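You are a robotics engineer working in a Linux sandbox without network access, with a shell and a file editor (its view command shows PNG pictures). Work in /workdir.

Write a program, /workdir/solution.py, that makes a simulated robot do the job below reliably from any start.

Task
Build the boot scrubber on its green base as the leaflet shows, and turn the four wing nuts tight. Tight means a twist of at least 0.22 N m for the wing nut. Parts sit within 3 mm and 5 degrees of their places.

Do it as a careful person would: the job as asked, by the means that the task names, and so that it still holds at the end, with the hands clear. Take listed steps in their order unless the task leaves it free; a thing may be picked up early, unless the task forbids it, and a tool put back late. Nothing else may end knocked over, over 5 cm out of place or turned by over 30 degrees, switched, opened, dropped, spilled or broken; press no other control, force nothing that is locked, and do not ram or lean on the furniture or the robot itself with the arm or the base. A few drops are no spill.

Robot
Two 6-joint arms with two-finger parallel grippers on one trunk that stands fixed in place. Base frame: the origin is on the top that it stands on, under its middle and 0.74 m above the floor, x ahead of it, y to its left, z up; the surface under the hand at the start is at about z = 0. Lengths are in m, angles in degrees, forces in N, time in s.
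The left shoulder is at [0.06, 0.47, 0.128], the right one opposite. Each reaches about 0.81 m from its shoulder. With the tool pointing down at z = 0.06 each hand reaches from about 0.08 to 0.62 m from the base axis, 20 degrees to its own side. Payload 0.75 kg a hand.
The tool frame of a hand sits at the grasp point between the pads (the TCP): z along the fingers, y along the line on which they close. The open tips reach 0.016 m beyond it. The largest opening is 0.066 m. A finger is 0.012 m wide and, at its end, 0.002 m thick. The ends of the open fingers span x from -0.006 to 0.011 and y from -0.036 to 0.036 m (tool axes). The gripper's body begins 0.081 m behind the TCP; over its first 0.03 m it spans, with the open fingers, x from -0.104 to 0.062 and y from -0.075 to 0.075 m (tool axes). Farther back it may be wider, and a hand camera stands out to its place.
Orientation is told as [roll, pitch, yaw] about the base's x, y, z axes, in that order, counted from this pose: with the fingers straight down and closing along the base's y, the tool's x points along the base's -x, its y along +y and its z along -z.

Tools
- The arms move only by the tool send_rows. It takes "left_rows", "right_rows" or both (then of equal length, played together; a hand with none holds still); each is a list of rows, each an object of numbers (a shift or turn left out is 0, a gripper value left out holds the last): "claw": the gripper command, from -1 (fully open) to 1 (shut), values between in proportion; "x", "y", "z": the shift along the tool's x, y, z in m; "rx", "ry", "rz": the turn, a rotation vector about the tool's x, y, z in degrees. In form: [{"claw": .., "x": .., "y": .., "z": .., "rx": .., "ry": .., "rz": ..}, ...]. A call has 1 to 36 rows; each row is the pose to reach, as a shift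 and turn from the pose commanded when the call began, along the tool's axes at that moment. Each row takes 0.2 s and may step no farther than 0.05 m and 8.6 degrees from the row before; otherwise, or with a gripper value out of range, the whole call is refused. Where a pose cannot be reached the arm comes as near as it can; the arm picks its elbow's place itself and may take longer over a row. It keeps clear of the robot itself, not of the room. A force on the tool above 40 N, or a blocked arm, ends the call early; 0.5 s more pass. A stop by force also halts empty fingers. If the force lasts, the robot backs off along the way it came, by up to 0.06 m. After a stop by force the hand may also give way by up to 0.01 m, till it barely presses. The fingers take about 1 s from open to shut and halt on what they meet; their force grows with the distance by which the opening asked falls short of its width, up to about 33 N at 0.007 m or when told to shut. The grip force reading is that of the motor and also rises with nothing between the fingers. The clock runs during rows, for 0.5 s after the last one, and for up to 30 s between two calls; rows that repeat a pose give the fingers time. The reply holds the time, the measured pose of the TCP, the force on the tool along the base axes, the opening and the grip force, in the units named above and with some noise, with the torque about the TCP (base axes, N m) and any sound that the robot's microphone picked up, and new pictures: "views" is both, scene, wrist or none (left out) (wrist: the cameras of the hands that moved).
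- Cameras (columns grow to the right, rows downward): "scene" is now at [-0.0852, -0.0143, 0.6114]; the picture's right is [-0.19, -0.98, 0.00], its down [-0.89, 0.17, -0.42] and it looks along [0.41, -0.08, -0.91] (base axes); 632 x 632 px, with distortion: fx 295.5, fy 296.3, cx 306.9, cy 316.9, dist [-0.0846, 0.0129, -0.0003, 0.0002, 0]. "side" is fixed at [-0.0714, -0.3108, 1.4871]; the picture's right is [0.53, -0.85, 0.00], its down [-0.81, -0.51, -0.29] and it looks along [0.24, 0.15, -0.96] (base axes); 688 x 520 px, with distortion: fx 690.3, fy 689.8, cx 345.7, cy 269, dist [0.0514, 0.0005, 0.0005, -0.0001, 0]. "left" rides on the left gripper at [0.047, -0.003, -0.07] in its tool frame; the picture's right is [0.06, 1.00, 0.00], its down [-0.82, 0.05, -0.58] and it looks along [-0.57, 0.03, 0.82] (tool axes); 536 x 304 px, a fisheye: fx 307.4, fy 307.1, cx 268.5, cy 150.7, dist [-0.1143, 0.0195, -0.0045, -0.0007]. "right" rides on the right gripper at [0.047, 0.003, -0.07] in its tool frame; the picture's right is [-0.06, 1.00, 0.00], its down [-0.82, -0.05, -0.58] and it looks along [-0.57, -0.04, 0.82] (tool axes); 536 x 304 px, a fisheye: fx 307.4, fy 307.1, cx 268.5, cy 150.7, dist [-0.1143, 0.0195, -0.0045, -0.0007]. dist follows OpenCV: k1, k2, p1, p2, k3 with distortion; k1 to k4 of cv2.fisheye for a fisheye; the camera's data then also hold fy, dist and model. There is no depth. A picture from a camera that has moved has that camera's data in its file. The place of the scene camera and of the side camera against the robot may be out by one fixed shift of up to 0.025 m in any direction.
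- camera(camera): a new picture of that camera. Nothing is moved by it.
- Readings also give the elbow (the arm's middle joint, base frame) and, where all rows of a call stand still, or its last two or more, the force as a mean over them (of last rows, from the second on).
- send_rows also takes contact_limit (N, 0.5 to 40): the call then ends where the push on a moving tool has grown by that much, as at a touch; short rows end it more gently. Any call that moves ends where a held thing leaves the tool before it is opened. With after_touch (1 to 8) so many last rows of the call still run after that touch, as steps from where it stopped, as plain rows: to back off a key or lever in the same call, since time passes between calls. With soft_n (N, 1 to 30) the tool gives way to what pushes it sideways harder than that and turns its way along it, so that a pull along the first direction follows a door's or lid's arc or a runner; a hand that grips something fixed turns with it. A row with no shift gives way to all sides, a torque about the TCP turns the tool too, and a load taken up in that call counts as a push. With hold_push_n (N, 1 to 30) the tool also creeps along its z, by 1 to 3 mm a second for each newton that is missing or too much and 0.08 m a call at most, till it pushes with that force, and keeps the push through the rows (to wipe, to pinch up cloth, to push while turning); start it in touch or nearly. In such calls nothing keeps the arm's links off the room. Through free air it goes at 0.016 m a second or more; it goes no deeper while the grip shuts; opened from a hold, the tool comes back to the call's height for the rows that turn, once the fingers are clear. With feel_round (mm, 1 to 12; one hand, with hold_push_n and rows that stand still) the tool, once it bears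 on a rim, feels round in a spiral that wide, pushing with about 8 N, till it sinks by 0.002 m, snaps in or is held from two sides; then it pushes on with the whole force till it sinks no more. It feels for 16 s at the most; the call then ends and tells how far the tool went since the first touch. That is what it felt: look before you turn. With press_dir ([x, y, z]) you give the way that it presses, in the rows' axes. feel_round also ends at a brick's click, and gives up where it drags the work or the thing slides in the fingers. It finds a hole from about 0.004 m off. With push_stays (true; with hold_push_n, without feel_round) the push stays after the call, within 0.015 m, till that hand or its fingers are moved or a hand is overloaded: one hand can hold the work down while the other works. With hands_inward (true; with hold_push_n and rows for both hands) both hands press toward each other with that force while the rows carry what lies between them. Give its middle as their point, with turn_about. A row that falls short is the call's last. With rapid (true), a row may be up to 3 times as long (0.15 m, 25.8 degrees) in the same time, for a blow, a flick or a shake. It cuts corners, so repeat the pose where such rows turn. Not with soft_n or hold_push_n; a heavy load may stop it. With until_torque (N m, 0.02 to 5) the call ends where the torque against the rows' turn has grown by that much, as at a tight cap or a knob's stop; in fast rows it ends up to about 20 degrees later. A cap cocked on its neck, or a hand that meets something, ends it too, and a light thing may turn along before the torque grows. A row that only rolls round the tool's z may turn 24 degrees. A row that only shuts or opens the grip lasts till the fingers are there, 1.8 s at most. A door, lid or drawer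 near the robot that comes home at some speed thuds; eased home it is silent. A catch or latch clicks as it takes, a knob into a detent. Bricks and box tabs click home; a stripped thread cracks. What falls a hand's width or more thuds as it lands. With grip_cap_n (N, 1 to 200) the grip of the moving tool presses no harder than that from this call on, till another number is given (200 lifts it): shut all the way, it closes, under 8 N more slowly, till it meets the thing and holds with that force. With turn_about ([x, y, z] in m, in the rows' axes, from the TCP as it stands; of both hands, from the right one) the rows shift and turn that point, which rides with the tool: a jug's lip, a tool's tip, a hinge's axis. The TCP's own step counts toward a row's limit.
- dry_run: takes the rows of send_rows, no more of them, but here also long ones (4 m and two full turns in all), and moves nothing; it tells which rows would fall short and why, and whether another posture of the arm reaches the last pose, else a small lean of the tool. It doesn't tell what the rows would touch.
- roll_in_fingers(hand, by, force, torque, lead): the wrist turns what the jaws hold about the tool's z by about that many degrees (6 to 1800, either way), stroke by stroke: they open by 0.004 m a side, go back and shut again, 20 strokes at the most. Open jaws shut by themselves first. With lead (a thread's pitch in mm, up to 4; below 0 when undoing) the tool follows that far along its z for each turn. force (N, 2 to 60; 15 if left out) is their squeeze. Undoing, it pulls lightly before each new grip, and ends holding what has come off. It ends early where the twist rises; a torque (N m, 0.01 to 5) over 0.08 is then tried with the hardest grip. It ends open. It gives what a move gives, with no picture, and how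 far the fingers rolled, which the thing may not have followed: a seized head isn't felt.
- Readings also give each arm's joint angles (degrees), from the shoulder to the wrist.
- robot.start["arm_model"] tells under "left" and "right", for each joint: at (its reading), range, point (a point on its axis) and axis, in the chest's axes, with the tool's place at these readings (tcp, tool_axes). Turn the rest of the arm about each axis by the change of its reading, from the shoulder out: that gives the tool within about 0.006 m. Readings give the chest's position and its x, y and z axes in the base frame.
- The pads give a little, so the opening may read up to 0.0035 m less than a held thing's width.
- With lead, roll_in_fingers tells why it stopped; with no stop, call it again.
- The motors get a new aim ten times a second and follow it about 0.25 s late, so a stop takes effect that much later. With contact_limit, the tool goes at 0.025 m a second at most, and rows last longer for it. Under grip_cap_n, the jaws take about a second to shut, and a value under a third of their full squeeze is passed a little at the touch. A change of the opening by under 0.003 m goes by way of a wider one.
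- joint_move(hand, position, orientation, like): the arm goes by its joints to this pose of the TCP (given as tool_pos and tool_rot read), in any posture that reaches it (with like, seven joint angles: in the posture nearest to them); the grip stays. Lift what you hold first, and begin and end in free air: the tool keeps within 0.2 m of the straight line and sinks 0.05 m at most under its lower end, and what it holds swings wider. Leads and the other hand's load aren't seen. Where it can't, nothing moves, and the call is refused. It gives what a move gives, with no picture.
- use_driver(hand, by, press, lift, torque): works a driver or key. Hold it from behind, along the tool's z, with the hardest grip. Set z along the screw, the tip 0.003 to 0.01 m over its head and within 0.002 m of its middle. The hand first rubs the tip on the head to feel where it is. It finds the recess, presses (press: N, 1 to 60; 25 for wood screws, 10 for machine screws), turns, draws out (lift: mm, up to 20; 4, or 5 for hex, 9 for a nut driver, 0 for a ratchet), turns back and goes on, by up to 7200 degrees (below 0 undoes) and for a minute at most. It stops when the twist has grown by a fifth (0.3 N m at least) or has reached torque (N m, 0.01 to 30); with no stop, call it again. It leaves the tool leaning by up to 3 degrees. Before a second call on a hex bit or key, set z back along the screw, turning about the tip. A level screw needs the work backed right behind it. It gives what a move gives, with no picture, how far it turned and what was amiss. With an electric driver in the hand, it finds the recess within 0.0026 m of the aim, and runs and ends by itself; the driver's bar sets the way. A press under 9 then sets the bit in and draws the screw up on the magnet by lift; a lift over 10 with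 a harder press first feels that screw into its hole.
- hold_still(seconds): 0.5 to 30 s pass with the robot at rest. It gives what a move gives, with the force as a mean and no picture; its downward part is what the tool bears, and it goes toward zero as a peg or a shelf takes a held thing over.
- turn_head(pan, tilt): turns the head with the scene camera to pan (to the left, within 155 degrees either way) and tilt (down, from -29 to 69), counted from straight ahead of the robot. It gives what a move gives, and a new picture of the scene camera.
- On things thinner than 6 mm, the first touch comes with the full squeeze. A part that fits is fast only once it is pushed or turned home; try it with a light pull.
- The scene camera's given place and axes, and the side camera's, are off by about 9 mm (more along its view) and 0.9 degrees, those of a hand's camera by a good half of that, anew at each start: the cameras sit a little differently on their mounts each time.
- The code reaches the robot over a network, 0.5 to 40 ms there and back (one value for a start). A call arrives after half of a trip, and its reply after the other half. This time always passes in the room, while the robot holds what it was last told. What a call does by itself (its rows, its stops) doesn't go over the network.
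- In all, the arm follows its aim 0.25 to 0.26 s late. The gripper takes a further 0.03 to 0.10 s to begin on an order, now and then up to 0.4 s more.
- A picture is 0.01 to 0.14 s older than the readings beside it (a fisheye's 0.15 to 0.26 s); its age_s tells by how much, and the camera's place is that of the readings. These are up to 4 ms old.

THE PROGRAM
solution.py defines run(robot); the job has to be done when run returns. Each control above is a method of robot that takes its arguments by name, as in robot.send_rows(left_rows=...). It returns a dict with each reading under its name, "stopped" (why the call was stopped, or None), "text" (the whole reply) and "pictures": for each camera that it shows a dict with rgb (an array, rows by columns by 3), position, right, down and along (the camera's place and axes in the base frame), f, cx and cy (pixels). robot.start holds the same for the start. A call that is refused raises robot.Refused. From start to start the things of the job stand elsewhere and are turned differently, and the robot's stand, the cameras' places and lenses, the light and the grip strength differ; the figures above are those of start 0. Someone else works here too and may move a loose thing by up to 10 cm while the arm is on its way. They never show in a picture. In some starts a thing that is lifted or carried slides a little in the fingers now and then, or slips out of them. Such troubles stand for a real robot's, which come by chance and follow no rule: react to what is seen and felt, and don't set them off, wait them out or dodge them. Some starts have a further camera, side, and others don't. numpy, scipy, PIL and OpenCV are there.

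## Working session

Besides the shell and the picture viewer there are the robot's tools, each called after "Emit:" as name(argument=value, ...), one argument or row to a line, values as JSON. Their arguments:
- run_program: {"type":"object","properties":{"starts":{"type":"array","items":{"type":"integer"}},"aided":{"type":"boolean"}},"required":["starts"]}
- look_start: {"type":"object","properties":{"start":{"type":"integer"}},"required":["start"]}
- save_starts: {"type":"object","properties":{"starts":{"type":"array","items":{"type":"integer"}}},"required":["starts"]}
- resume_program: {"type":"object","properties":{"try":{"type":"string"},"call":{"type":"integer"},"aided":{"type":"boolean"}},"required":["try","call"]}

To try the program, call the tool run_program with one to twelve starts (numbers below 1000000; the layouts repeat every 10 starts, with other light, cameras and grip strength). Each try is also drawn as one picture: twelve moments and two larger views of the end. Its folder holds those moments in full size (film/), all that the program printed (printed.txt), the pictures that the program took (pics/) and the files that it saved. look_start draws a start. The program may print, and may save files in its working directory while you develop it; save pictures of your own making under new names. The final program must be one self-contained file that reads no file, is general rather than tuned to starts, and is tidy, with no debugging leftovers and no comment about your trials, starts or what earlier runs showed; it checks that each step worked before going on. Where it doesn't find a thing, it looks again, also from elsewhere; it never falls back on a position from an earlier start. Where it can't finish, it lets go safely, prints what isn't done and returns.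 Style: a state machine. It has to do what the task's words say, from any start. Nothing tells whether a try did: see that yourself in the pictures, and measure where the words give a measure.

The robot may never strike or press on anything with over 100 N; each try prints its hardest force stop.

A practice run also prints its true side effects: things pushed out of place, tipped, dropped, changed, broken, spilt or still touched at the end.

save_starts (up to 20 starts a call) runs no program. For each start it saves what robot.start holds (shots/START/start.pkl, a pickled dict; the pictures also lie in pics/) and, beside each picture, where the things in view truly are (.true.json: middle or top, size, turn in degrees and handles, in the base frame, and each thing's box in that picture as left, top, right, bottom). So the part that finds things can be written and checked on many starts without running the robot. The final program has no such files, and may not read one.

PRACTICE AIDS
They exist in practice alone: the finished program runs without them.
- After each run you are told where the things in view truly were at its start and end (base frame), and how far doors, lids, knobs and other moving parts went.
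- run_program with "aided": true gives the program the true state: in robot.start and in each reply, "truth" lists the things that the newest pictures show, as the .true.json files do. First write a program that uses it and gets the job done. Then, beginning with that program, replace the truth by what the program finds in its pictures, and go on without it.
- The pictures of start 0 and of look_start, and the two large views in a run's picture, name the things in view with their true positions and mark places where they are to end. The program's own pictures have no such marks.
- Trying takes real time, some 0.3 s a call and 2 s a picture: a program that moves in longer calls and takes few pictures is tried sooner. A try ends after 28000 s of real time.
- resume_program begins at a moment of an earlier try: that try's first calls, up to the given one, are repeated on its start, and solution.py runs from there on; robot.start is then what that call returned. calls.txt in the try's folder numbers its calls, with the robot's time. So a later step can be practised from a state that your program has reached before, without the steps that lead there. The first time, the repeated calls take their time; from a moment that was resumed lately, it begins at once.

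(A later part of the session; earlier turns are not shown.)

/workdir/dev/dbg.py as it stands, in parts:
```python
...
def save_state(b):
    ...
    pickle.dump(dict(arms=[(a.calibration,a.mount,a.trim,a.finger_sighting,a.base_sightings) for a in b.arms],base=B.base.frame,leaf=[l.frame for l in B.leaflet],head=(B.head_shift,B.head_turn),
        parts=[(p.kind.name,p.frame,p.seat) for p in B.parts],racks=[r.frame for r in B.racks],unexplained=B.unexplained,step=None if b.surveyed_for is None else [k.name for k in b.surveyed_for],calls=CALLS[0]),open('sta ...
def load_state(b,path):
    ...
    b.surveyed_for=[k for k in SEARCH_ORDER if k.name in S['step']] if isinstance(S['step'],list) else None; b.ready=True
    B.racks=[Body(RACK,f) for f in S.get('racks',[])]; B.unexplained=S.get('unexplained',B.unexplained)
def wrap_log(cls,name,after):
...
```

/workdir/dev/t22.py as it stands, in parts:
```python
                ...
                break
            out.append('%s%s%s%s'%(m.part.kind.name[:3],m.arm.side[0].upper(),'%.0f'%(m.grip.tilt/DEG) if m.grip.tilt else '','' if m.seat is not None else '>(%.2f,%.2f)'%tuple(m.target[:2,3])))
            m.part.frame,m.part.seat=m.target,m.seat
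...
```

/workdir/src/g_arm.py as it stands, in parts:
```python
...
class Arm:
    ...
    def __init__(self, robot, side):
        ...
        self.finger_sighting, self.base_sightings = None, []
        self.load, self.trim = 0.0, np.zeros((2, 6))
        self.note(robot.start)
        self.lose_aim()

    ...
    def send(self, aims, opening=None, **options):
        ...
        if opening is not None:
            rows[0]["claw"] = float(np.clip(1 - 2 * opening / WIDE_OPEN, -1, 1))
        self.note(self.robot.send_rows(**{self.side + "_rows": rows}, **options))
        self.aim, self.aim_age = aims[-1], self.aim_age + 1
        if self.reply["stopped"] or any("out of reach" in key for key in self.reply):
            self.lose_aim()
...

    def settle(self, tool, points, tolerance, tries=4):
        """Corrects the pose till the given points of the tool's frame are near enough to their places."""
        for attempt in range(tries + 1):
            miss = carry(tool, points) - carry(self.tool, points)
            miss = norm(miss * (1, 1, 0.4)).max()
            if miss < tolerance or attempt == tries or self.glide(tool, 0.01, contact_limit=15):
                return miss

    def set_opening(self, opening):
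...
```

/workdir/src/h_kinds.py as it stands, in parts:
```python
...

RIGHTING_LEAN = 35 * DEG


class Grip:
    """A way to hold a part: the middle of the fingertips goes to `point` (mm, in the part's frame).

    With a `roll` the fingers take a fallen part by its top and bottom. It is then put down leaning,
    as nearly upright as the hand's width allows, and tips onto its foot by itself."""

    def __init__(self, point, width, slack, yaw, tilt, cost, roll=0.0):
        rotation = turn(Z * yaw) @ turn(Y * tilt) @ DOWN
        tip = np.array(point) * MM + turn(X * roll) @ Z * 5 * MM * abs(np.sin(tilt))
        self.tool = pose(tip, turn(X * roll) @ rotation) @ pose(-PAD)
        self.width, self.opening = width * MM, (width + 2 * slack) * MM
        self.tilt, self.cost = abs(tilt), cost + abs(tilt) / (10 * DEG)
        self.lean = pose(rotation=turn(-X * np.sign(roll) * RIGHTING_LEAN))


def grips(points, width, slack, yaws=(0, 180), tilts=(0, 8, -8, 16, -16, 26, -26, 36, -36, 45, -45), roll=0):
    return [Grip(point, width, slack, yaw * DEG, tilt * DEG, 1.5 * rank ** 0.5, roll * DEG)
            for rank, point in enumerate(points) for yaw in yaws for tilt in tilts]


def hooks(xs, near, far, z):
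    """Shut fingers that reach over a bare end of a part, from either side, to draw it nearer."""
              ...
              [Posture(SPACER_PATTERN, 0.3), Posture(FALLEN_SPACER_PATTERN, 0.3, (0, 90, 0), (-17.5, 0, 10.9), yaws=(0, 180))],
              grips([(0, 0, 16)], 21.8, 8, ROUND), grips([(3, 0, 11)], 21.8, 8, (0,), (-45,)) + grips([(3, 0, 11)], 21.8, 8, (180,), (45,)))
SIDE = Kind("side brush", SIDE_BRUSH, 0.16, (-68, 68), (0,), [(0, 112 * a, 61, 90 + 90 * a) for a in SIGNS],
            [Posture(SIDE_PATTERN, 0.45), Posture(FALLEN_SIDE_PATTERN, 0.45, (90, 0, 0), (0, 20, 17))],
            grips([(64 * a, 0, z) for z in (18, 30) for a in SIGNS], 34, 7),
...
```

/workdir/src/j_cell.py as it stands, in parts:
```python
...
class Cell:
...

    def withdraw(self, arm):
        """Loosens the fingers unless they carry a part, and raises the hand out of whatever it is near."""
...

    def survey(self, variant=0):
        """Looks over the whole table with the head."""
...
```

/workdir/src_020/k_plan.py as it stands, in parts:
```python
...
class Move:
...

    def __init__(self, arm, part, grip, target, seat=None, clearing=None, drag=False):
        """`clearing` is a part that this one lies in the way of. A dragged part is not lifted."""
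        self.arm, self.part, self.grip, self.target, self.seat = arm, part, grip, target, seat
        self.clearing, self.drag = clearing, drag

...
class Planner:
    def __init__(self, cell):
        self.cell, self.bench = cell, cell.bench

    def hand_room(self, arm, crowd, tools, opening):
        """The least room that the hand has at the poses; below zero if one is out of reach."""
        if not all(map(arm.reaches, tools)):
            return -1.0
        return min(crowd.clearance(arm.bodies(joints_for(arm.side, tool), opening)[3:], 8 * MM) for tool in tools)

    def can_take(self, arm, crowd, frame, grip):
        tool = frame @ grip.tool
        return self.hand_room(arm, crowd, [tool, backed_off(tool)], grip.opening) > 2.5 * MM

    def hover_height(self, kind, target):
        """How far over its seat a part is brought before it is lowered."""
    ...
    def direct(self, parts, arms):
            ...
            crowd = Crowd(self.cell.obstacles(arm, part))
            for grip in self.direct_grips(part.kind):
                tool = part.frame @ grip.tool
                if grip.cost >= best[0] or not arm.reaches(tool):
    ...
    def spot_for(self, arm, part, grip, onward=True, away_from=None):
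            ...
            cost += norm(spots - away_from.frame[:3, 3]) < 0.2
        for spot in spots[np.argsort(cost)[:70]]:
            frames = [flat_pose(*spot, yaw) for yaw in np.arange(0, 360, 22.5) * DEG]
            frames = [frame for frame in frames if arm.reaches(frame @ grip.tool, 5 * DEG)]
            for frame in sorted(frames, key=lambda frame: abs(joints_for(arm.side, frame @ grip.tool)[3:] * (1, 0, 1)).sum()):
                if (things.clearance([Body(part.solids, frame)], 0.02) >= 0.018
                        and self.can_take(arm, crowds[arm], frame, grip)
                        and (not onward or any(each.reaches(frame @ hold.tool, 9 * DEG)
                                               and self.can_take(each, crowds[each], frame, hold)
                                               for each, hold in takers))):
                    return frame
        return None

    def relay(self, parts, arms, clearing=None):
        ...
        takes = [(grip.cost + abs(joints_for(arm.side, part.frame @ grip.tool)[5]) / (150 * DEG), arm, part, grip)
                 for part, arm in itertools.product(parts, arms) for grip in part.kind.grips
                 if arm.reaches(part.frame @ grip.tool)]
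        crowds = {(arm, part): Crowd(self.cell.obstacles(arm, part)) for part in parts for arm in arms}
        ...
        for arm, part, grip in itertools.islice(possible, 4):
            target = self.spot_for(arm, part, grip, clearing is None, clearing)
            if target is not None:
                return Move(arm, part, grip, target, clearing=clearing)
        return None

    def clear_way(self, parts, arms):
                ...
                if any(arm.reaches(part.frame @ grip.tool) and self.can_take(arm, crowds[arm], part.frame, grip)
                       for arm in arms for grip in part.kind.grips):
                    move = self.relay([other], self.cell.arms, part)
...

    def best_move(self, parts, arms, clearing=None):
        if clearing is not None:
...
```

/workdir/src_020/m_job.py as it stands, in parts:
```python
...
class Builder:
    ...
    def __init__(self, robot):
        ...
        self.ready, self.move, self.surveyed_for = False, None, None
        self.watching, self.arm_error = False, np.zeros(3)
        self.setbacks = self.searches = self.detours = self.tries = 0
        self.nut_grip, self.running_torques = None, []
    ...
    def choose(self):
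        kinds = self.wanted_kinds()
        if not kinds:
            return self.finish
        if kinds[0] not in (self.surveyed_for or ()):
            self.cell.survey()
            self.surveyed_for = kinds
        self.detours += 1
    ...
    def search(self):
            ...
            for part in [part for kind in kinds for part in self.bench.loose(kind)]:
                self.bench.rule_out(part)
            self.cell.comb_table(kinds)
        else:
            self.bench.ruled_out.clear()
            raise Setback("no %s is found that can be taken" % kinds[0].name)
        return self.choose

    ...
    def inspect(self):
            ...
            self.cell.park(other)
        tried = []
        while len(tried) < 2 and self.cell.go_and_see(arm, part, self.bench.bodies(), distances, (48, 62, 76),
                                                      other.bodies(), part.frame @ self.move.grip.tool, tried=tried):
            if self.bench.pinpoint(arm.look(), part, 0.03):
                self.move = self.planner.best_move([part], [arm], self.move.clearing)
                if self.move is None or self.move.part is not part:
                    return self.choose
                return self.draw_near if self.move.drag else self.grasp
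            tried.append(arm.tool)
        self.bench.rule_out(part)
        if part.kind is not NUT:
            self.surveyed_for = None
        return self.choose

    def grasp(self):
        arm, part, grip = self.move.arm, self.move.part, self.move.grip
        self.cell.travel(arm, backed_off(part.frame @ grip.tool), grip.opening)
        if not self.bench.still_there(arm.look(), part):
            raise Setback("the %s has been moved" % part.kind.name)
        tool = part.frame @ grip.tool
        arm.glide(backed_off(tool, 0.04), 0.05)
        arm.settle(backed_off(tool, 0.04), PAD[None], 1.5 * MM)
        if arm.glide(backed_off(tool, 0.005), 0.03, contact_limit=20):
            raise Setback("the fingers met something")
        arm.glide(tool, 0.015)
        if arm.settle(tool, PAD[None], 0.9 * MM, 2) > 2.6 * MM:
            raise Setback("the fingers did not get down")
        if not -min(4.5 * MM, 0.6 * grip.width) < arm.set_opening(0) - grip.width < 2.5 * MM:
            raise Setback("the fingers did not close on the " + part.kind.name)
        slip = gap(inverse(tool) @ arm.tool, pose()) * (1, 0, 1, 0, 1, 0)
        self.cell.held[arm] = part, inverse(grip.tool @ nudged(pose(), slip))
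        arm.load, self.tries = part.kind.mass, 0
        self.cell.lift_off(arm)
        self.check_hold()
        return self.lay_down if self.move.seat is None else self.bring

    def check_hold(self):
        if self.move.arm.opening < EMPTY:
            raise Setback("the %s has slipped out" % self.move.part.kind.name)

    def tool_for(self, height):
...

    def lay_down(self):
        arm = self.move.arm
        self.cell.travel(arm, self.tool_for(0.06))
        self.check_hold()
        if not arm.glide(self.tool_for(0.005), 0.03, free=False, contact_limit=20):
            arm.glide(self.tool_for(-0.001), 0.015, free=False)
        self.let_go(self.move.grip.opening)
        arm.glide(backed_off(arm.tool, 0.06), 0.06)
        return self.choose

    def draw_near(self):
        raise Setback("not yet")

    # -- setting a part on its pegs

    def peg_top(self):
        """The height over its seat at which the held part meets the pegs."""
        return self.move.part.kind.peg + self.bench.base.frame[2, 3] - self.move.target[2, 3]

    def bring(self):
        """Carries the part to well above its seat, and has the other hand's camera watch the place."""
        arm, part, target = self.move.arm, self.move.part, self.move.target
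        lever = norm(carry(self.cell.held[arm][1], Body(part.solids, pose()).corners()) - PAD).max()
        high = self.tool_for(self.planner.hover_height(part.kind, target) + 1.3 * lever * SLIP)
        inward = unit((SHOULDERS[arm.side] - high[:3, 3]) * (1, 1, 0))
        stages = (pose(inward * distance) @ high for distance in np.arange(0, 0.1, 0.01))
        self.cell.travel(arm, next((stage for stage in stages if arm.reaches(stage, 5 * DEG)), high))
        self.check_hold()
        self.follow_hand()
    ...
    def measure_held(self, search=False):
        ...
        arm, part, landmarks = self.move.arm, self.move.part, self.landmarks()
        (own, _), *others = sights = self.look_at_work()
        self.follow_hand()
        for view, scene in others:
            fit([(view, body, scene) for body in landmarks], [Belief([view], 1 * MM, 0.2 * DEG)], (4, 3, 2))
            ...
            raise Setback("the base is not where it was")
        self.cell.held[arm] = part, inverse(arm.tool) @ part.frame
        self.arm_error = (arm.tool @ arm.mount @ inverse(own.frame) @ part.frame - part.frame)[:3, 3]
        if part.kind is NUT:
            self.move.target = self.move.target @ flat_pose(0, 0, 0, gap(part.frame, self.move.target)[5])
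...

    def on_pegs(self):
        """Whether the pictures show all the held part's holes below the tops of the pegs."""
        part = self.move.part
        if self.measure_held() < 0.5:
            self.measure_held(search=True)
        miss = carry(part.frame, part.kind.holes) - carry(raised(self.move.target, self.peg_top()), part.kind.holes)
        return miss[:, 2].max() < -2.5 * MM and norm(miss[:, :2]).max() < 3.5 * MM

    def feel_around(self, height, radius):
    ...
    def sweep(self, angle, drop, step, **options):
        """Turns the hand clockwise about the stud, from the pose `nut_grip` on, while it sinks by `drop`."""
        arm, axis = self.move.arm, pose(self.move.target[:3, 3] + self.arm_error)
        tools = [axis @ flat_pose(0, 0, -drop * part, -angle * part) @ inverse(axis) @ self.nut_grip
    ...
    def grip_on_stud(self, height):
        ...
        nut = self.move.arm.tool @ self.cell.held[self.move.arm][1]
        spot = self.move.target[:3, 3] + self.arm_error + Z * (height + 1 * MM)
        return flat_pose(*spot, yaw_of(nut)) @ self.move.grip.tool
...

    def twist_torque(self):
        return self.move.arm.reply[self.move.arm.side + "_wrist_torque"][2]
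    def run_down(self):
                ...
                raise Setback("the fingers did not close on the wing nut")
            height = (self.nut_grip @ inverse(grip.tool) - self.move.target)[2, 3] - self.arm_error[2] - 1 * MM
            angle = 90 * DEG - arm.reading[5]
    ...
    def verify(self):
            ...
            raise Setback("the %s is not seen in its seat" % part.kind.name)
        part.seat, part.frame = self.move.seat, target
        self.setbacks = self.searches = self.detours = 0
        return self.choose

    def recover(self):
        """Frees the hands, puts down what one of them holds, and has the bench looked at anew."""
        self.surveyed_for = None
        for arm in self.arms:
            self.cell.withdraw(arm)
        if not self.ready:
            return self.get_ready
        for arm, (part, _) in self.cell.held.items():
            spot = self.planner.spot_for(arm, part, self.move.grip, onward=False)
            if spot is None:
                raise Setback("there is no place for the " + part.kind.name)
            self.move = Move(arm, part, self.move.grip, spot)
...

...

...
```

```bash
cd /workdir/dev; cat > /tmp/p3.py <<'E'
import sys; sys.path.insert(0,'/workdir/dev')
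from ed import *
between('src/h_kinds.py','RIGHTING_LEAN =','def hooks','''class Grip:
    """A way to hold a part: the middle of the fingertips goes to `point` (mm, in the part's frame).

    With a `roll` the fingers take a fallen part by its top and bottom. It is then put down with a `lean`,
    as nearly upright as the hand's width allows, and tips onto its foot by itself."""

    def __init__(self, point, width, slack, yaw, tilt, cost, roll=0.0, lean=0.0):
        rotation = turn(Z * yaw) @ turn(Y * tilt) @ DOWN
        tip = np.array(point) * MM + turn(X * roll) @ Z * 5 * MM * abs(np.sin(tilt))
        self.tool = pose(tip, turn(X * roll) @ rotation) @ pose(-PAD)
        self.width, self.opening = width * MM, (width + 2 * slack) * MM
        self.tilt, self.cost, self.lean = abs(tilt), cost + abs(tilt) / (10 * DEG), lean


def grips(points, width, slack, yaws=(0, 180), tilts=(0, 8, -8, 16, -16, 26, -26, 36, -36, 45, -45), roll=0):
    lean = np.sign(roll) * 55 - roll
    return [Grip(point, width, slack, yaw * DEG, tilt * DEG, 1.5 * rank ** 0.5, roll * DEG, lean * DEG)
            for rank, point in enumerate(points) for yaw in yaws for tilt in tilts]


''')
sub('src/h_kinds.py','''grips([(0, 0, 16)], 21.8, 8, ROUND), grips([(3, 0, 11)], 21.8, 8, (0,), (-45,)) + grips([(3, 0, 11)], 21.8, 8, (180,), (45,)))''',
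'''grips([(0, 0, 16)], 21.8, 8, ROUND),
              [Grip((3, 0, z), 21.8, 8, yaw * DEG, tilt * DEG, 0, flip, flip)
               for z, flip in ((11, 0), (24, np.pi)) for yaw, tilt in ((0, -45), (180, 45))])''')
sub('src/k_plan.py','''        self.cell, self.bench = cell, cell.bench
''','''        self.cell, self.bench = cell, cell.bench
        self.failed_grips = []
''','''        if not all(map(arm.reaches, tools)):
            return -1.0
''','''        palms = np.array([backed_off(tool, 0.1)[:3, 3] for tool in tools]) - SHOULDERS[arm.side]
        if not all(map(arm.reaches, tools)) or ((norm(palms[:, :2]) < 0.175) & (palms[:, 2] < 0.03)).any():
            return -1.0
''','''        tool = frame @ grip.tool
        return self.hand_room(''','''        tool = frame @ grip.tool
        if any(norm(gap(tool, failed) * (1, 1, 1, 0.1, 0.1, 0.1)) < 0.012 for failed in self.failed_grips):
            return False
        return self.hand_room(''','''            for grip in self.direct_grips(part.kind):
''','''            for grip in self.direct_grips(part.kind) if part.upright else ():
''','''        for spot in spots[np.argsort(cost)[:70]]:
            frames = [flat_pose(*spot, yaw) for yaw in np.arange(0, 360, 22.5) * DEG]
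            frames = [frame for frame in frames if arm.reaches(frame @ grip.tool, 5 * DEG)]
            for frame in sorted(frames, key=lambda frame: abs(joints_for(arm.side, frame @ grip.tool)[3:] * (1, 0, 1)).sum()):
                if (things.clearance([Body(part.solids, frame)], 0.02) >= 0.018
                        and self.can_take(arm, crowds[arm], frame, grip)
''','''        lean = pose(rotation=turn(X * grip.lean))
        lean = raised(lean, -Body(part.solids, lean).corners()[:, 2].min())
        tool = lean @ grip.tool
        for spot in spots[np.argsort(cost)[:70 if part.upright else 250]]:
            frames = [flat_pose(*spot, yaw) for yaw in np.arange(0, 360, 22.5) * DEG]
            frames = [frame for frame in frames if arm.reaches(frame @ tool, 5 * DEG)]
            for frame in sorted(frames, key=lambda frame: abs(joints_for(arm.side, frame @ tool)[3:] * (1, 0, 1)).sum()):
                if (things.clearance([Body(part.solids, frame), Body(part.solids, frame @ lean)], 0.02) >= 0.018
                        and self.can_take(arm, crowds[arm], frame @ lean, grip)
''','''                    return frame
''','''                    return frame @ lean
''','for grip in part.kind.grips\n','for grip in part.grips\n','for grip in part.kind.grips):','for grip in part.grips):',
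'''            target = self.spot_for(arm, part, grip, clearing is None, clearing)
''','''            target = self.spot_for(arm, part, grip, clearing is None, clearing)
            if target is None and not part.upright:
                target = self.spot_for(arm, part, grip, False)
''')
between('src/k_plan.py','    def best_move',None,'''    def drag(self, parts, arms):
        """A move that draws one end of a part, which lies too far away to be gripped, toward a shoulder."""
        for length, part, arm in itertools.product((0.09, 0.06, 0.035), parts, arms):
            if not part.upright or norm(part.frame[:2, 3] - SHOULDERS[arm.side][:2]) < 0.55:
                continue
            crowd, things = Crowd(self.cell.obstacles(arm, part)), Crowd(self.bench.bodies(part) + ROOM[1:])
            for grip in sorted(part.kind.draws, key=lambda grip: grip.tilt):
                tool = part.frame @ grip.tool
                pull = -unit(tool[:3, 2] * (1, 1, 0)) * length
                end = np.sign(grip.tool[0, 3]) * abs(part.kind.holes).max()
                pivot = pose(carry(part.frame, -0.6 * end * X))
                swing = np.cross(part.frame[:3, 0], pull)[2] / (1.6 * end)
                frames = [pivot @ flat_pose(0, 0, 0, swing * share) @ inverse(pivot) @ part.frame for share in (0.5, 1)]
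                if (self.hand_room(arm, crowd, [raised(tool, 0.04), tool, pose(pull) @ tool], 0) > MM
                        and things.clearance([Body(part.solids, frame) for frame in frames], 0.01) > 5 * MM):
                    return Move(arm, part, grip, frames[1], pull=pull)
        return None

    def best_move(self, parts, arms, clearing=None):
        """Parts close to the base go first: what is built there would soon be in the hand's way."""
        if clearing is not None:
            return self.relay(parts, arms, clearing)
        close = [part for part in parts if Crowd([self.bench.base]).clearance([part], 0.05) < 0.05]
        ways = [(way, close) for way in (self.direct, self.relay) if len(close) < len(parts)]
        ways += [(way, parts) for way in (self.direct, self.relay, self.clear_way, self.drag)]
        return next(filter(None, (way(some, arms) for way, some in ways)), None)


''')
sub('src/k_plan.py','clearing=None, drag=False):','clearing=None, pull=None):','''A dragged part is not lifted."""''','''With a `pull` it is only drawn that way."""''','self.clearing, self.drag = clearing, drag','self.clearing, self.pull = clearing, pull','swing * share) @ inverse(pivot) @ part.frame for share in','swing * done) @ inverse(pivot) @ part.frame for done in')

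sub('src/m_job.py','''        self.watching, self.arm_error = False, np.zeros(3)
''','''        self.watching = False
''','''        kinds = self.wanted_kinds()
        if not kinds:
            return self.finish
''','''        kinds = self.wanted_kinds()
        for arm in self.arms:
            arm.correct()
        if not kinds:
            return self.finish
''','''                self.bench.rule_out(part)
            self.cell.comb_table(kinds)
''','''                self.bench.rule_out(part)
            self.bench.upset.update(kinds)
            self.cell.comb_table(kinds)
''','''            self.bench.ruled_out.clear()
''','''            self.bench.ruled_out.clear()
            self.planner.failed_grips.clear()
''')
between('src/m_job.py','        tried = []','    def check_hold','''        tried = []
        while len(tried) < 2:
            if self.cell.go_and_see(arm, part, self.bench.bodies(), distances, (48, 62, 76), other.bodies(),
                                    part.frame @ self.move.grip.tool, tried=tried):
                if self.bench.pinpoint(arm.look(), part, 0.03):
                    self.move = self.planner.best_move([part], [arm], self.move.clearing)
                    if self.move is None or self.move.part is not part:
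                        return self.choose
                    return self.grasp if self.move.pull is None else self.draw_near
                tried.append(arm.tool)
            elif self.cell.is_parked(other):
                break
            else:
                self.cell.park(other)
        self.bench.rule_out(part)
        if part.kind is not NUT:
            self.surveyed_for = None
        return self.choose

    def grasp(self):
        arm, part, grip = self.move.arm, self.move.part, self.move.grip
        self.cell.travel(arm, backed_off(part.frame @ grip.tool), grip.opening)
        if not self.bench.still_there(arm.look(), part):
            raise Setback("the %s has been moved" % part.kind.name)
        tool = part.frame @ grip.tool
        self.planner.failed_grips.append(tool)
        arm.glide(backed_off(tool, 0.04), 0.05)
        arm.settle(backed_off(tool, 0.04), PAD[None], 1.5 * MM)
        if arm.glide(backed_off(tool, 0.005), 0.03, contact_limit=20):
            raise Setback("the fingers met something")
        arm.glide(tool, 0.015)
        if arm.miss(tool, PAD[None]) > 5 * MM or arm.settle(tool, PAD[None], 0.9 * MM, 3) > 2.6 * MM:
            raise Setback("the fingers did not get down")
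        if not -min(4.5 * MM, 0.6 * grip.width) < arm.set_opening(0) - grip.width < 2.5 * MM:
            raise Setback("the fingers did not close on the " + part.kind.name)
        self.planner.failed_grips.pop()
        self.cell.held[arm] = part, self.pinched(inverse(arm.tool) @ part.frame)
        arm.load, self.tries, self.watching = part.kind.mass, 0, False
        if self.move.seat is not None and self.threaded():
            return self.lower
        self.cell.lift_off(arm)
        self.check_hold()
        return self.lay_down if self.move.seat is None else self.bring

    def pinched(self, in_hand):
        """The nearest pose that flat fingers allow the held part: it can only slide and rock between them."""
        slip = gap(pose(-PAD) @ in_hand @ self.move.grip.tool @ pose(PAD), pose())
        slip *= (1, 0, 1, 0, 1, self.move.part.kind is NUT)
        return pose(PAD) @ nudged(pose(), slip) @ pose(-PAD) @ inverse(self.move.grip.tool)

''')
between('src/m_job.py','    def lay_down','    # -- setting a part on its pegs','''    def lay_down(self):
        arm, part, grip = self.move.arm, self.move.part, self.move.grip
        self.cell.travel(arm, self.tool_for(0.06))
        self.check_hold()
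        if not arm.glide(self.tool_for(0.005), 0.03, free=False, contact_limit=20):
            arm.glide(self.tool_for(-0.001 * part.upright), 0.015, free=False)
        self.let_go(grip.opening if part.upright else grip.width + 7 * MM)
        part.frame = flattened(part.frame)
        arm.glide(backed_off(arm.tool, 0.06), 0.06)
        return self.choose

    def draw_near(self):
        """Reaches over the part with shut fingers and draws it across the table."""
        arm, part = self.move.arm, self.move.part
        tool = part.frame @ self.move.grip.tool
        self.cell.travel(arm, raised(tool, 0.04), 0.0)
        arm.glide(raised(tool, 0.015), 0.03)
        arm.settle(raised(tool, 0.015), PAD[None], 2 * MM)
        arm.glide(tool, 0.015, free=False, contact_limit=15)
        arm.glide(pose(self.move.pull) @ tool, 0.025, free=False, contact_limit=20)
        arm.glide(raised(arm.tool, 0.05), 0.05)
        part.frame, self.surveyed_for = self.move.target, None
        return self.choose

''')
sub('src/m_job.py','''        stages = (pose(inward * distance) @ high for distance in np.arange(0, 0.1, 0.01))
        self.cell.travel(arm, next((stage for stage in stages if arm.reaches(stage, 5 * DEG)), high))
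''','''        stages = [pose(inward * distance) @ high for distance in np.arange(0, 0.1, 0.01)]
        self.cell.travel(arm, next((stage for margin in (5, 2, 0) for stage in stages
                                    if arm.reaches(stage, margin * DEG)), high))
''','''        (own, _), *others = sights = self.look_at_work()
        self.follow_hand()
''','''        arm.correct()
        self.cell.held[arm] = part, self.pinched(self.cell.held[arm][1])
        (own, _), *others = sights = self.look_at_work()
        self.follow_hand()
''','''        self.cell.held[arm] = part, inverse(arm.tool) @ part.frame
        self.arm_error = (arm.tool @ arm.mount @ inverse(own.frame) @ part.frame - part.frame)[:3, 3]
''','''        arm.correct(own.frame @ inverse(arm.mount))
        self.cell.held[arm] = part, inverse(arm.tool) @ part.frame
''','''        part = self.move.part
        if self.measure_held() < 0.5:
            self.measure_held(search=True)
        miss = carry(part.frame, part.kind.holes) - carry(raised(self.move.target, self.peg_top()), part.kind.holes)
        return miss[:, 2].max() < -2.5 * MM and norm(miss[:, :2]).max() < 3.5 * MM
''','''        if self.measure_held() < 0.5:
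            self.measure_held(search=True)
        return self.threaded()
''','''    def on_pegs(self):
        """Whether the pictures show all the held part's holes below the tops of the pegs."""
''','''    def threaded(self):
        """Whether all the part's holes are believed to be on their pegs, below the tops."""
        part = self.move.part
        miss = carry(part.frame, part.kind.holes) - carry(raised(self.move.target, self.peg_top()), part.kind.holes)
        return miss[:, 2].max() < -2.5 * MM and norm(miss[:, :2]).max() < 3.5 * MM

    def on_pegs(self):
''','pose(self.move.target[:3, 3] + self.arm_error)','pose(self.move.target[:3, 3])','self.move.target[:3, 3] + self.arm_error + Z','self.move.target[:3, 3] + Z','[2, 3] - self.arm_error[2] - 1 * MM','[2, 3] - 1 * MM')
between('src/m_job.py','    def recover','    def give_up','''    def recover(self):
        """Frees the hands, puts down what one of them holds, and has the bench looked at anew."""
        self.surveyed_for = None
        for arm in self.arms:
            self.cell.withdraw(arm)
        if not self.ready:
            return self.get_ready
        for arm, (part, _) in self.cell.held.items():
            spot = self.planner.spot_for(arm, part, self.move.grip, onward=False)
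            if spot is None:
                raise Setback("there is no place for the " + part.kind.name)
            self.move = Move(arm, part, self.move.grip, spot)
            self.cell.held[arm] = part, inverse(self.move.grip.tool)
            return self.lay_down
        move = self.move
        if move and move.seat is not None and move.part.seat is None and move.part in self.bench.parts:
            if norm(move.part.frame[:2, 3] - move.target[:2, 3]) < 0.02:
                return self.look_at_seat
        return self.choose

    def look_at_seat(self):
        """Sees whether a part that has left the fingers over its seat is on its pegs, and goes on from there."""
        arm, part, target = self.move.arm, self.move.part, self.move.target
        arm.correct()
        self.cell.park(self.cell.other(arm))
        ghost = Body(part.solids, raised(target, self.peg_top()))
        if not (self.cell.go_and_see(arm, Body(part.solids, target), self.bench.bodies(part), (0.16, 0.2, 0.25, 0.32),
                                     (35, 48, 62), [ghost], also=ghost.corners())
                and self.bench.find_on_pegs(arm.look(), part, target)):
            part.frame, self.move = flattened(part.frame), None
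            return self.choose
        if part.kind is NUT:
            return self.return_to_nut
        if (carry(part.frame, part.kind.holes) - target[:3, 3])[:, 2].max() > 3 * MM:
            return self.grasp
        return self.count_in

''')
sub('src/m_job.py','''        part.seat, part.frame = self.move.seat, target
        self.setbacks''','''        return self.count_in

    def count_in(self):
        self.move.part.seat, self.move.part.frame = self.move.seat, self.move.target
        self.setbacks''','''    def twist_torque(self):''','''    def return_to_nut(self):
        """Brings the open fingers back around a nut that sits on its stud."""
        arm, nut, grip = self.move.arm, self.move.part, self.move.grip
        height = max(nut.frame[2, 3] - self.move.target[2, 3], 0) + 1 * MM
        tools = [flat_pose(*self.move.target[:3, 3] + Z * height, yaw_of(nut.frame) + half) @ grip.tool for half in (0, np.pi)]
        self.nut_grip = min(tools, key=lambda tool: abs(joints_for(arm.side, arm.leaned(tool))[5] - 70 * DEG))
        self.cell.travel(arm, arm.leaned(raised(self.nut_grip, 0.035)), 0.054)
        if arm.glide(arm.leaned(self.nut_grip), 0.02, contact_limit=20):
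            raise Setback("the fingers met something")
        self.cell.held[arm], self.running_torques, self.watching = (nut, inverse(grip.tool)), [], False
        return self.run_down

    def twist_torque(self):''')
sub('src/g_arm.py','''        for attempt in range(tries + 1):
            miss = carry(tool, points) - carry(self.tool, points)
            miss = norm(miss * (1, 1, 0.4)).max()
            if miss < tolerance or attempt == tries or self.glide(tool, 0.01, contact_limit=15):
                return miss
''','''        for _ in range(tries):
            if self.miss(tool, points) < tolerance or self.glide(tool, 0.01, contact_limit=15):
                break
        return self.miss(tool, points)
''','''    def settle(self''','''    def miss(self, tool, points):
        return norm((carry(tool, points) - carry(self.tool, points)) * (1, 1, 0.4)).max()

    def settle(self''')
between('src/j_cell.py','    def withdraw','    def survey','''    def lose(self, arm):
        """Notes that the held part is left where it is: it may have fallen there, and lie in any way."""
        part, in_hand = self.held.pop(arm)
        part.frame, arm.load = flattened(arm.tool @ in_hand), 0.0
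        self.bench.upset.add(part.kind)

    def withdraw(self, arm):
        """Loosens the fingers unless they carry a part, and raises the hand out of whatever it is near."""
        if arm in self.held and (arm.opening < EMPTY or arm.dropped or not arm.shut):
            self.lose(arm)
        if arm not in self.held and arm.opening < WIDE_OPEN - 0.012:
            arm.set_opening(arm.opening + 0.008)
        for _ in range(9):
            if Crowd(self.obstacles(arm)).clearance(self.moving_bodies(arm, arm.joints)) > 0.015:
                break
            ways = (raised(arm.tool, 0.02), backed_off(arm.tool, 0.02), arm.leaned(raised(arm.tool, 0.02)))
            way = next(filter(arm.reaches, ways), None)
            if way is None:
                break
            before = arm.tool
            arm.glide(way, 0.03, free=False, contact_limit=22)
            if arm in self.held and norm(gap(arm.tool, before)[:3]) < 0.01:
                self.lose(arm)
                arm.set_opening(arm.opening + 0.008)

''')
sub('src/g_arm.py','''        self.load, self.trim = 0.0, np.zeros((2, 6))
''','''        self.load, self.trim = 0.0, np.zeros((2, 6))
        self.shut = self.dropped = False
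''','''            rows[0]["claw"] = float(np.clip(1 - 2 * opening / WIDE_OPEN, -1, 1))
''','''            rows[0]["claw"] = float(np.clip(1 - 2 * opening / WIDE_OPEN, -1, 1))
            self.shut = opening == 0
''','''        if self.reply["stopped"] or any(''','''        if "left the tool" in (self.reply["stopped"] or ""):
            self.shut = False
        if self.reply["stopped"] or any(''','''        self.shut = self.dropped = False
''','''        self.shut = False
''')
sub('src/j_cell.py',' or arm.dropped or not arm.shut',' or not arm.shut')
sub('src/m_job.py','''        if self.move.arm.opening < EMPTY:''','''        if self.move.arm.opening < EMPTY or not self.move.arm.shut:''')
sub('dev/dbg.py',"racks=[r.frame for r in B.racks],","racks=[r.frame for r in B.racks],upset=[k.name for k in B.upset],","B.racks=[Body(RACK,f) for f in S.get('racks',[])]","B.upset={k for k in SEARCH_ORDER if k.name in S.get('upset',[])}; B.racks=[Body(RACK,flattened(f)) for f in S.get('racks',[])]")
E
python3 /tmp/p3.py; sed -i "s/out.append('%s%s%s%s'%(m.part.kind.name\[:3\]/out.append(('DRAG' if m.pull is not None else '')+'%s%s%s%s'%(m.part.kind.name[:3]/" t22.py; python3 t22.py
```

```text
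0 16 1.5s redR16 blaR blaR16 redL>(0.14,0.00) redR scrL16 scrL>(0.14,0.00) scrR spaR spaR spaR spaR16 sidR sidR8 covR covR winR8>(0.14,0.00) winR winR
1 16 1.1s blaL blaL redL redL scrL scrL spaR spaR spaL spaR>(0.12,0.00) spaL sidR sidR>(0.10,0.00) sidL covR covR>(0.10,0.00) covL winL8>(0.40,0.33) winL winL
2 16 1.5s blaL redL redL16 DRAGblaL44>(0.67,0.15) blaL36>(0.12,0.00) blaR scrL8 scrL16 spaR spaR spaR8 spaR>(0.14,0.00) spaL sidR sidR16 covR covR16 winR winR
3 16 1.9s blaL redL blaL redL scrL scrL spaR8 spaL16 spaR16 spaR>(0.14,0.00) spaL sidL sidR8 covR16 covR>(0.14,0.00) covL winR winR16>(0.14,0.00) winL
4 16 1.0s blaL redL blaL redL scrL scrL8 spaR spaL spaR spaL26>(0.40,0.28) spaL sidR sidR>(0.14,0.00) sidL covR covR>(0.14,0.00) covL winL16>(0.40,0.28) winL winL8>(0.40,0.28) winL
5 16 1.0s blaL redL blaL redL scrL scrL spaL8 spaR8 spaL16 spaL26>(0.14,0.00) spaR sidR8 sidR>(0.14,0.00) sidL covR covR>(0.14,0.00) covL winR16>(0.14,0.00) winR winL
6 16 2.0s blaL8 redL blaL redL scrL scrL8 spaR8 spaR16 spaR>(0.14,0.00) spaL spaR>(0.14,0.00) spaL sidL8 sidR8 covR16 covR>(0.14,0.00) covL winR winR>(0.14,0.00) winL
7 16 1.2s redL blaL redL blaL scrL scrL spaR spaR8 spaL16 spaR>(0.14,0.00) spaL sidR16 sidR>(0.14,0.00) sidL covR covR>(0.14,0.00) covL winL winR
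8 16 1.7s blaR8 blaL>(0.14,0.00) blaR redL>(0.14,0.00) redR redL>(0.14,0.00) redR scrL16 scrL36>(0.14,0.00) scrR spaR spaR spaR spaR16 sidR8 sidR covR covR winR winR8>(0.44,-0.38) winR
9 16 0.9s blaL blaL redL redL scrL scrL spaR spaL8 spaR spaL26>(0.40,0.28) spaL sidR sidR>(0.14,0.00) sidL covR covR>(0.14,0.00) covL winL winL8>(0.40,0.28) winL
```

```bash
cd /workdir/dev; cat > e11.py <<'E'
from dbg import *
def run(robot):
    n=int(abs(robot.start['left_tool_pos'][0]*1e4+robot.start['right_tool_pos'][1]*1e4)); rng=np.random.default_rng(n)
    queue=[BLACK_SOLE,NUT,SPACER,SIDE,BAR,NUT,RED_SOLE,NUT]; S=dict(topples=0,looks=0,focus=None)
    def nxt(b): queue.pop(0); S.update(topples=0,looks=0,focus=None); b.setbacks=b.searches=b.detours=0; b.bench.upset.clear(); log('#### NEXT',queue[0].name if queue else None)
    Builder.wanted_kinds=lambda b:queue[:1]
    _best=Planner.best_move
    def best_move(p,parts,arms,clearing=None):
        if S['focus'] is not None and len(parts)>1: parts=[min(parts,key=lambda q:norm(q.frame[:2,3]-S['focus']))]
        far=[q for q in parts if min(norm(q.frame[:2,3]-s[:2]) for s in SHOULDERS.values())>0.7 and q.kind is BLACK_SOLE]
        if far: return p.drag(far,arms)
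        return p.relay(parts,arms)
    Planner.best_move=best_move
    _lay=Builder.lay_down; _grasp=Builder.grasp; _search=Builder.search
    def grasp(b):
        part=b.move.part; log('#### grasp',part.kind.name,'upright',part.upright,'topples',S['topples'],truth_of(part))
        if part.upright and S['topples']: nxt(b); return b.choose
        S['looks']+=1
        if S['looks']>4: nxt(b); return b.choose
        return _grasp(b)
    def search(b):
        S['looks']+=2
        if S['looks']>5: nxt(b); return b.choose
        return _search(b)
    def lay_down(b):
        arm,part=b.move.arm,b.move.part
        if not part.upright or S['topples']: S['focus']=b.move.target[:2,3]; return _lay(b)
        b.cell.travel(arm,b.tool_for(0.07)); T=arm.tool; c=pose(carry(T,PAD))
        sides=[-1,1] if part.kind not in (SIDE,BAR) else [1] if part.kind is SIDE else [-1]
        ways=[c@pose(rotation=turn((T@b.cell.held[arm][1])[:3,0]*s*a*DEG))@inverse(c)@T for a in (62,55,48,40) for s in rng.permutation(sides)]
        W=next((w for w in ways if arm.reaches(w)),T)
        arm.swing([joints_for(arm.side,W)]); S['topples']+=1; S['focus']=arm.tool[:2,3]
        arm.set_opening(0.06); arm.glide(raised(backed_off(arm.tool,0.04),0.03),0.1)
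        raise Setback('toppled on purpose')
    Builder.grasp,Builder.lay_down,Builder.search=grasp,lay_down,search
    drive(robot)
E
python3 mk.py dbg.py e11.py
```

```text
(no output)
```

Emit:
run_program(
  starts=[42,48,41,46],
  aided=true,
)

```text
start 42: the program ran to its end; ended at 1172 s after 408 calls; force stops 0; side effects: none; picture: runs/021_start42/film.png
truly, at the start (base frame, m): black sole brush middle [0.303, 0.144, 0.023], turned -98.0 degrees; red sole brush middle [0.294, 0.226, 0.023], turned -108.0 degrees; red sole brush middle [0.301, 0.322, 0.023], turned 85.0 degrees; black sole brush middle [0.688, 0.126, 0.023], turned -32.0 degrees; scraper bar middle [0.409, 0.429, 0.016], turned 160.0 degrees; yellow side brush middle [0.278, -0.247, 0.02], turned -100.0 degrees; cover strip middle [0.284, -0.45, 0.018], turned -84.0 degrees; scraper bar middle [0.476, 0.212, 0.016], turned -73.0 degrees; yellow side brush middle [0.305, -0.345, 0.02], turned -90.0 degrees; cover strip middle [0.29, -0.508, 0.018], turned -84.0 degrees; spacer tube middle [0.513, -0.173, 0.018], turned 136.0 degrees; spacer tube middle [0.423, -0.311, 0.018], turned 72.0 degrees; spacer tube middle [0.389, -0.57, 0.018], turned 145.0 degrees; spacer tube middle [0.471, -0.42, 0.018], turned -47.0 degrees; wing nut middle [0.476, -0.349, 0.01], turned -19.0 degrees; wing nut middle [0.42, -0.473, 0.01], turned 36.0 degrees
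truly, at the end (base frame, m): black sole brush middle [0.092, 0.239, 0.023], turned -155.0 degrees; red sole brush middle [0.294, 0.226, 0.023], turned -108.0 degrees; red sole brush middle [0.352, 0.396, 0.023], turned 87.0 degrees; black sole brush middle [0.647, 0.152, 0.023], turned -5.0 degrees; scraper bar middle [0.087, -0.245, 0.013], turned -46.0 degrees; yellow side brush middle [0.278, -0.247, 0.02], turned -100.0 degrees; cover strip middle [0.284, -0.45, 0.018], turned -84.0 degrees; scraper bar middle [0.476, 0.212, 0.016], turned -73.0 degrees; yellow side brush middle [0.182, -0.011, 0.02], turned 4.0 degrees; cover strip middle [0.29, -0.508, 0.018], turned -84.0 degrees; spacer tube middle [0.096, -0.129, 0.01], turned -176.0 degrees; spacer tube middle [0.423, -0.311, 0.018], turned 72.0 degrees; spacer tube middle [0.389, -0.57, 0.018], turned 145.0 degrees; spacer tube middle [0.471, -0.42, 0.018], turned -47.0 degrees; wing nut middle [0.476, -0.349, 0.01], turned -19.0 degrees; wing nut middle [0.113, 0.034, 0.01], turned 135.0 degrees
setback in grasp: the black sole brush has been moved
setback in lay_down: toppled on purpose
setback in lay_down: toppled on purpose
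setback in lay_down: toppled on purpose
setback in lay_down: toppled on purpose
setback in lay_down: toppled on purpose
setback in lay_down: toppled on purpose
setback in lay_down: toppled on purpose
setback in grasp: the wing nut has been moved
setback in grasp: the wing nut has been moved
setback in lay_down: toppled on purpose
not done: 2 x red sole brush, 2 x black sole brush, 2 x scraper bar, 4 x spacer tube, 2 x side brush, 2 x cover strip, 4 x wing nut
t 1172 calls 408

start 48: the program ran to its end; ended at 1145 s after 376 calls; force stops 0; side effects: bs nut0 on the floor; picture: runs/021_start48/film.png
truly, at the start (base frame, m): black sole brush middle [0.238, 0.037, 0.023], turned -74.0 degrees; red sole brush middle [0.422, 0.221, 0.023], turned 1.0 degrees; red sole brush middle [0.101, 0.263, 0.023], turned 133.0 degrees; black sole brush middle [0.289, 0.185, 0.023], turned -91.0 degrees; scraper bar middle [0.489, 0.11, 0.016], turned -100.0 degrees; yellow side brush middle [0.264, -0.351, 0.02], turned -81.0 degrees; cover strip middle [0.305, -0.526, 0.018], turned -90.0 degrees; scraper bar middle [0.583, 0.052, 0.016], turned -99.0 degrees; yellow side brush middle [0.31, -0.453, 0.02], turned -95.0 degrees; cover strip middle [0.305, -0.584, 0.018], turned -90.0 degrees; spacer tube middle [0.454, -0.49, 0.018], turned -96.0 degrees; spacer tube middle [0.472, -0.353, 0.018], turned -6.0 degrees; spacer tube middle [0.423, -0.322, 0.018], turned -29.0 degrees; spacer tube middle [0.169, -0.577, 0.018], turned 129.0 degrees; wing nut middle [0.438, -0.444, 0.01], turned 176.0 degrees; wing nut middle [0.526, -0.115, 0.01], turned 38.0 degrees
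truly, at the end (base frame, m): black sole brush middle [0.241, 0.031, 0.023], turned -72.0 degrees; red sole brush middle [0.251, 0.099, 0.013], turned 133.0 degrees; red sole brush middle [0.101, 0.263, 0.023], turned 133.0 degrees; black sole brush middle [0.117, 0.02, 0.023], turned -173.0 degrees; scraper bar middle [0.489, 0.11, 0.016], turned -100.0 degrees; yellow side brush middle [0.264, -0.351, 0.02], turned -81.0 degrees; cover strip middle [0.305, -0.526, 0.018], turned -90.0 degrees; scraper bar middle [0.583, 0.052, 0.016], turned -99.0 degrees; yellow side brush middle [0.163, -0.187, 0.02], turned -36.0 degrees; cover strip middle [0.305, -0.584, 0.018], turned -90.0 degrees; spacer tube middle [0.078, -0.032, 0.01], turned 69.0 degrees; spacer tube middle [0.472, -0.353, 0.018], turned -6.0 degrees; spacer tube middle [0.423, -0.322, 0.018], turned -29.0 degrees; spacer tube middle [0.169, -0.577, 0.018], turned 129.0 degrees; wing nut middle [-0.399, 0.04, -0.732], turned -58.0 degrees; wing nut middle [0.526, -0.115, 0.01], turned 38.0 degrees
setback in lay_down: toppled on purpose
setback in lay_down: toppled on purpose
setback in lay_down: toppled on purpose
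setback in lay_down: toppled on purpose
setback in lay_down: toppled on purpose
setback in lay_down: toppled on purpose
setback in grasp: the wing nut has been moved
setback in lay_down: toppled on purpose
not done: 2 x red sole brush, 2 x black sole brush, 2 x scraper bar, 4 x spacer tube, 2 x side brush, 2 x cover strip, 4 x wing nut
t 1145 calls 376

start 41: the program ran to its end; ended at 861 s after 315 calls; force stops 0; side effects: none; picture: runs/021_start41/film.png
truly, at the start (base frame, m): black sole brush middle [0.148, 0.286, 0.023], turned 95.0 degrees; red sole brush middle [0.165, 0.352, 0.023], turned -83.0 degrees; red sole brush middle [0.531, 0.387, 0.023], turned -26.0 degrees; black sole brush middle [0.3, 0.488, 0.023], turned 154.0 degrees; scraper bar middle [0.394, 0.448, 0.016], turned -92.0 degrees; yellow side brush middle [0.211, -0.095, 0.02], turned -83.0 degrees; cover strip middle [0.281, -0.276, 0.018], turned -94.0 degrees; scraper bar middle [0.446, 0.361, 0.016], turned -90.0 degrees; yellow side brush middle [0.178, -0.196, 0.02], turned -87.0 degrees; cover strip middle [0.277, -0.334, 0.018], turned -94.0 degrees; spacer tube middle [0.53, 0.131, 0.018], turned -151.0 degrees; spacer tube middle [0.393, -0.042, 0.018], turned 160.0 degrees; spacer tube middle [0.444, -0.162, 0.018], turned -4.0 degrees; spacer tube middle [0.433, -0.435, 0.018], turned 7.0 degrees; wing nut middle [0.405, 0.2, 0.01], turned 149.0 degrees; wing nut middle [0.442, 0.072, 0.01], turned -124.0 degrees
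truly, at the end (base frame, m): black sole brush middle [0.148, 0.286, 0.023], turned 95.0 degrees; red sole brush middle [0.159, 0.351, 0.023], turned -84.0 degrees; red sole brush middle [0.473, 0.4, 0.023], turned -178.0 degrees; black sole brush middle [0.26, 0.374, 0.021], turned 2.0 degrees; scraper bar middle [0.393, 0.448, 0.016], turned -93.0 degrees; yellow side brush middle [0.126, -0.014, 0.028], turned -5.0 degrees; cover strip middle [0.281, -0.276, 0.018], turned -94.0 degrees; scraper bar middle [0.295, 0.396, 0.013], turned -87.0 degrees; yellow side brush middle [0.178, -0.196, 0.02], turned -87.0 degrees; cover strip middle [0.277, -0.334, 0.018], turned -94.0 degrees; spacer tube middle [0.53, 0.131, 0.018], turned -151.0 degrees; spacer tube middle [0.393, -0.042, 0.018], turned 160.0 degrees; spacer tube middle [0.444, -0.162, 0.018], turned -4.0 degrees; spacer tube middle [0.159, -0.022, 0.01], turned -1.0 degrees; wing nut middle [0.396, 0.356, 0.014], turned -169.0 degrees; wing nut middle [0.442, 0.072, 0.01], turned -124.0 degrees
setback in lay_down: toppled on purpose
setback in lay_down: toppled on purpose
setback in lay_down: it found no way there; nothing moved
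setback in lay_down: toppled on purpose
setback in lay_down: toppled on purpose
setback in lay_down: toppled on purpose
not done: 2 x red sole brush, 2 x black sole brush, 2 x scraper bar, 4 x spacer tube, 2 x side brush, 2 x cover strip, 4 x wing nut
t 861 calls 314

start 46: the program ran to its end; ended at 739 s after 269 calls; force stops 0; side effects: none; picture: runs/021_start46/film.png
truly, at the start (base frame, m): black sole brush middle [0.37, 0.341, 0.023], turned 83.0 degrees; red sole brush middle [0.381, 0.41, 0.023], turned -92.0 degrees; red sole brush middle [0.242, 0.615, 0.023], turned -123.0 degrees; black sole brush middle [0.394, 0.492, 0.023], turned -101.0 degrees; scraper bar middle [0.618, 0.249, 0.016], turned 1.0 degrees; yellow side brush middle [0.299, -0.05, 0.02], turned -85.0 degrees; cover strip middle [0.302, -0.229, 0.018], turned -88.0 degrees; scraper bar middle [0.571, 0.447, 0.016], turned 105.0 degrees; yellow side brush middle [0.34, -0.139, 0.02], turned -91.0 degrees; cover strip middle [0.304, -0.287, 0.018], turned -88.0 degrees; spacer tube middle [0.519, -0.141, 0.018], turned -98.0 degrees; spacer tube middle [0.421, -0.236, 0.018], turned 126.0 degrees; spacer tube middle [0.456, -0.028, 0.018], turned -111.0 degrees; spacer tube middle [0.451, -0.319, 0.018], turned -135.0 degrees; wing nut middle [0.375, -0.366, 0.01], turned -128.0 degrees; wing nut middle [0.489, -0.244, 0.01], turned -45.0 degrees
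truly, at the end (base frame, m): black sole brush middle [0.37, 0.341, 0.023], turned 83.0 degrees; red sole brush middle [0.381, 0.41, 0.023], turned -92.0 degrees; red sole brush middle [0.242, 0.615, 0.023], turned -123.0 degrees; black sole brush middle [0.213, 0.402, 0.023], turned 180.0 degrees; scraper bar middle [0.618, 0.249, 0.016], turned 1.0 degrees; yellow side brush middle [0.299, -0.05, 0.02], turned -85.0 degrees; cover strip middle [0.302, -0.229, 0.018], turned -88.0 degrees; scraper bar middle [0.089, 0.2, 0.013], turned -157.0 degrees; yellow side brush middle [0.129, -0.102, 0.026], turned -105.0 degrees; cover strip middle [0.304, -0.287, 0.018], turned -88.0 degrees; spacer tube middle [0.519, -0.141, 0.018], turned -98.0 degrees; spacer tube middle [0.12, 0.001, 0.018], turned -111.0 degrees; spacer tube middle [0.456, -0.028, 0.018], turned -111.0 degrees; spacer tube middle [0.451, -0.319, 0.018], turned -135.0 degrees; wing nut middle [0.106, -0.058, 0.009], turned 105.0 degrees; wing nut middle [0.489, -0.244, 0.01], turned -45.0 degrees
setback in lay_down: toppled on purpose
setback in lay_down: toppled on purpose
setback in lay_down: toppled on purpose
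setback in lay_down: toppled on purpose
setback in lay_down: toppled on purpose
setback in lay_down: row 1 steps farther than a row can; nothing moved
setback in choose: row 1 steps farther than a row can; nothing moved
setback in choose: row 1 steps farther than a row can; nothing moved
setback in choose: row 1 steps farther than a row can; nothing moved
setback in choose: row 1 steps farther than a row can; nothing moved
setback in choose: row 1 steps farther than a row can; nothing moved
setback in choose: row 1 steps farther than a row can; nothing moved
setback in choose: row 1 steps farther than a row can; nothing moved
setback in finish: row 1 steps farther than a row can; nothing moved
not done: 2 x red sole brush, 2 x black sole brush, 2 x scraper bar, 4 x spacer tube, 2 x side brush, 2 x cover strip, 4 x wing nut
t 739 calls 260
```

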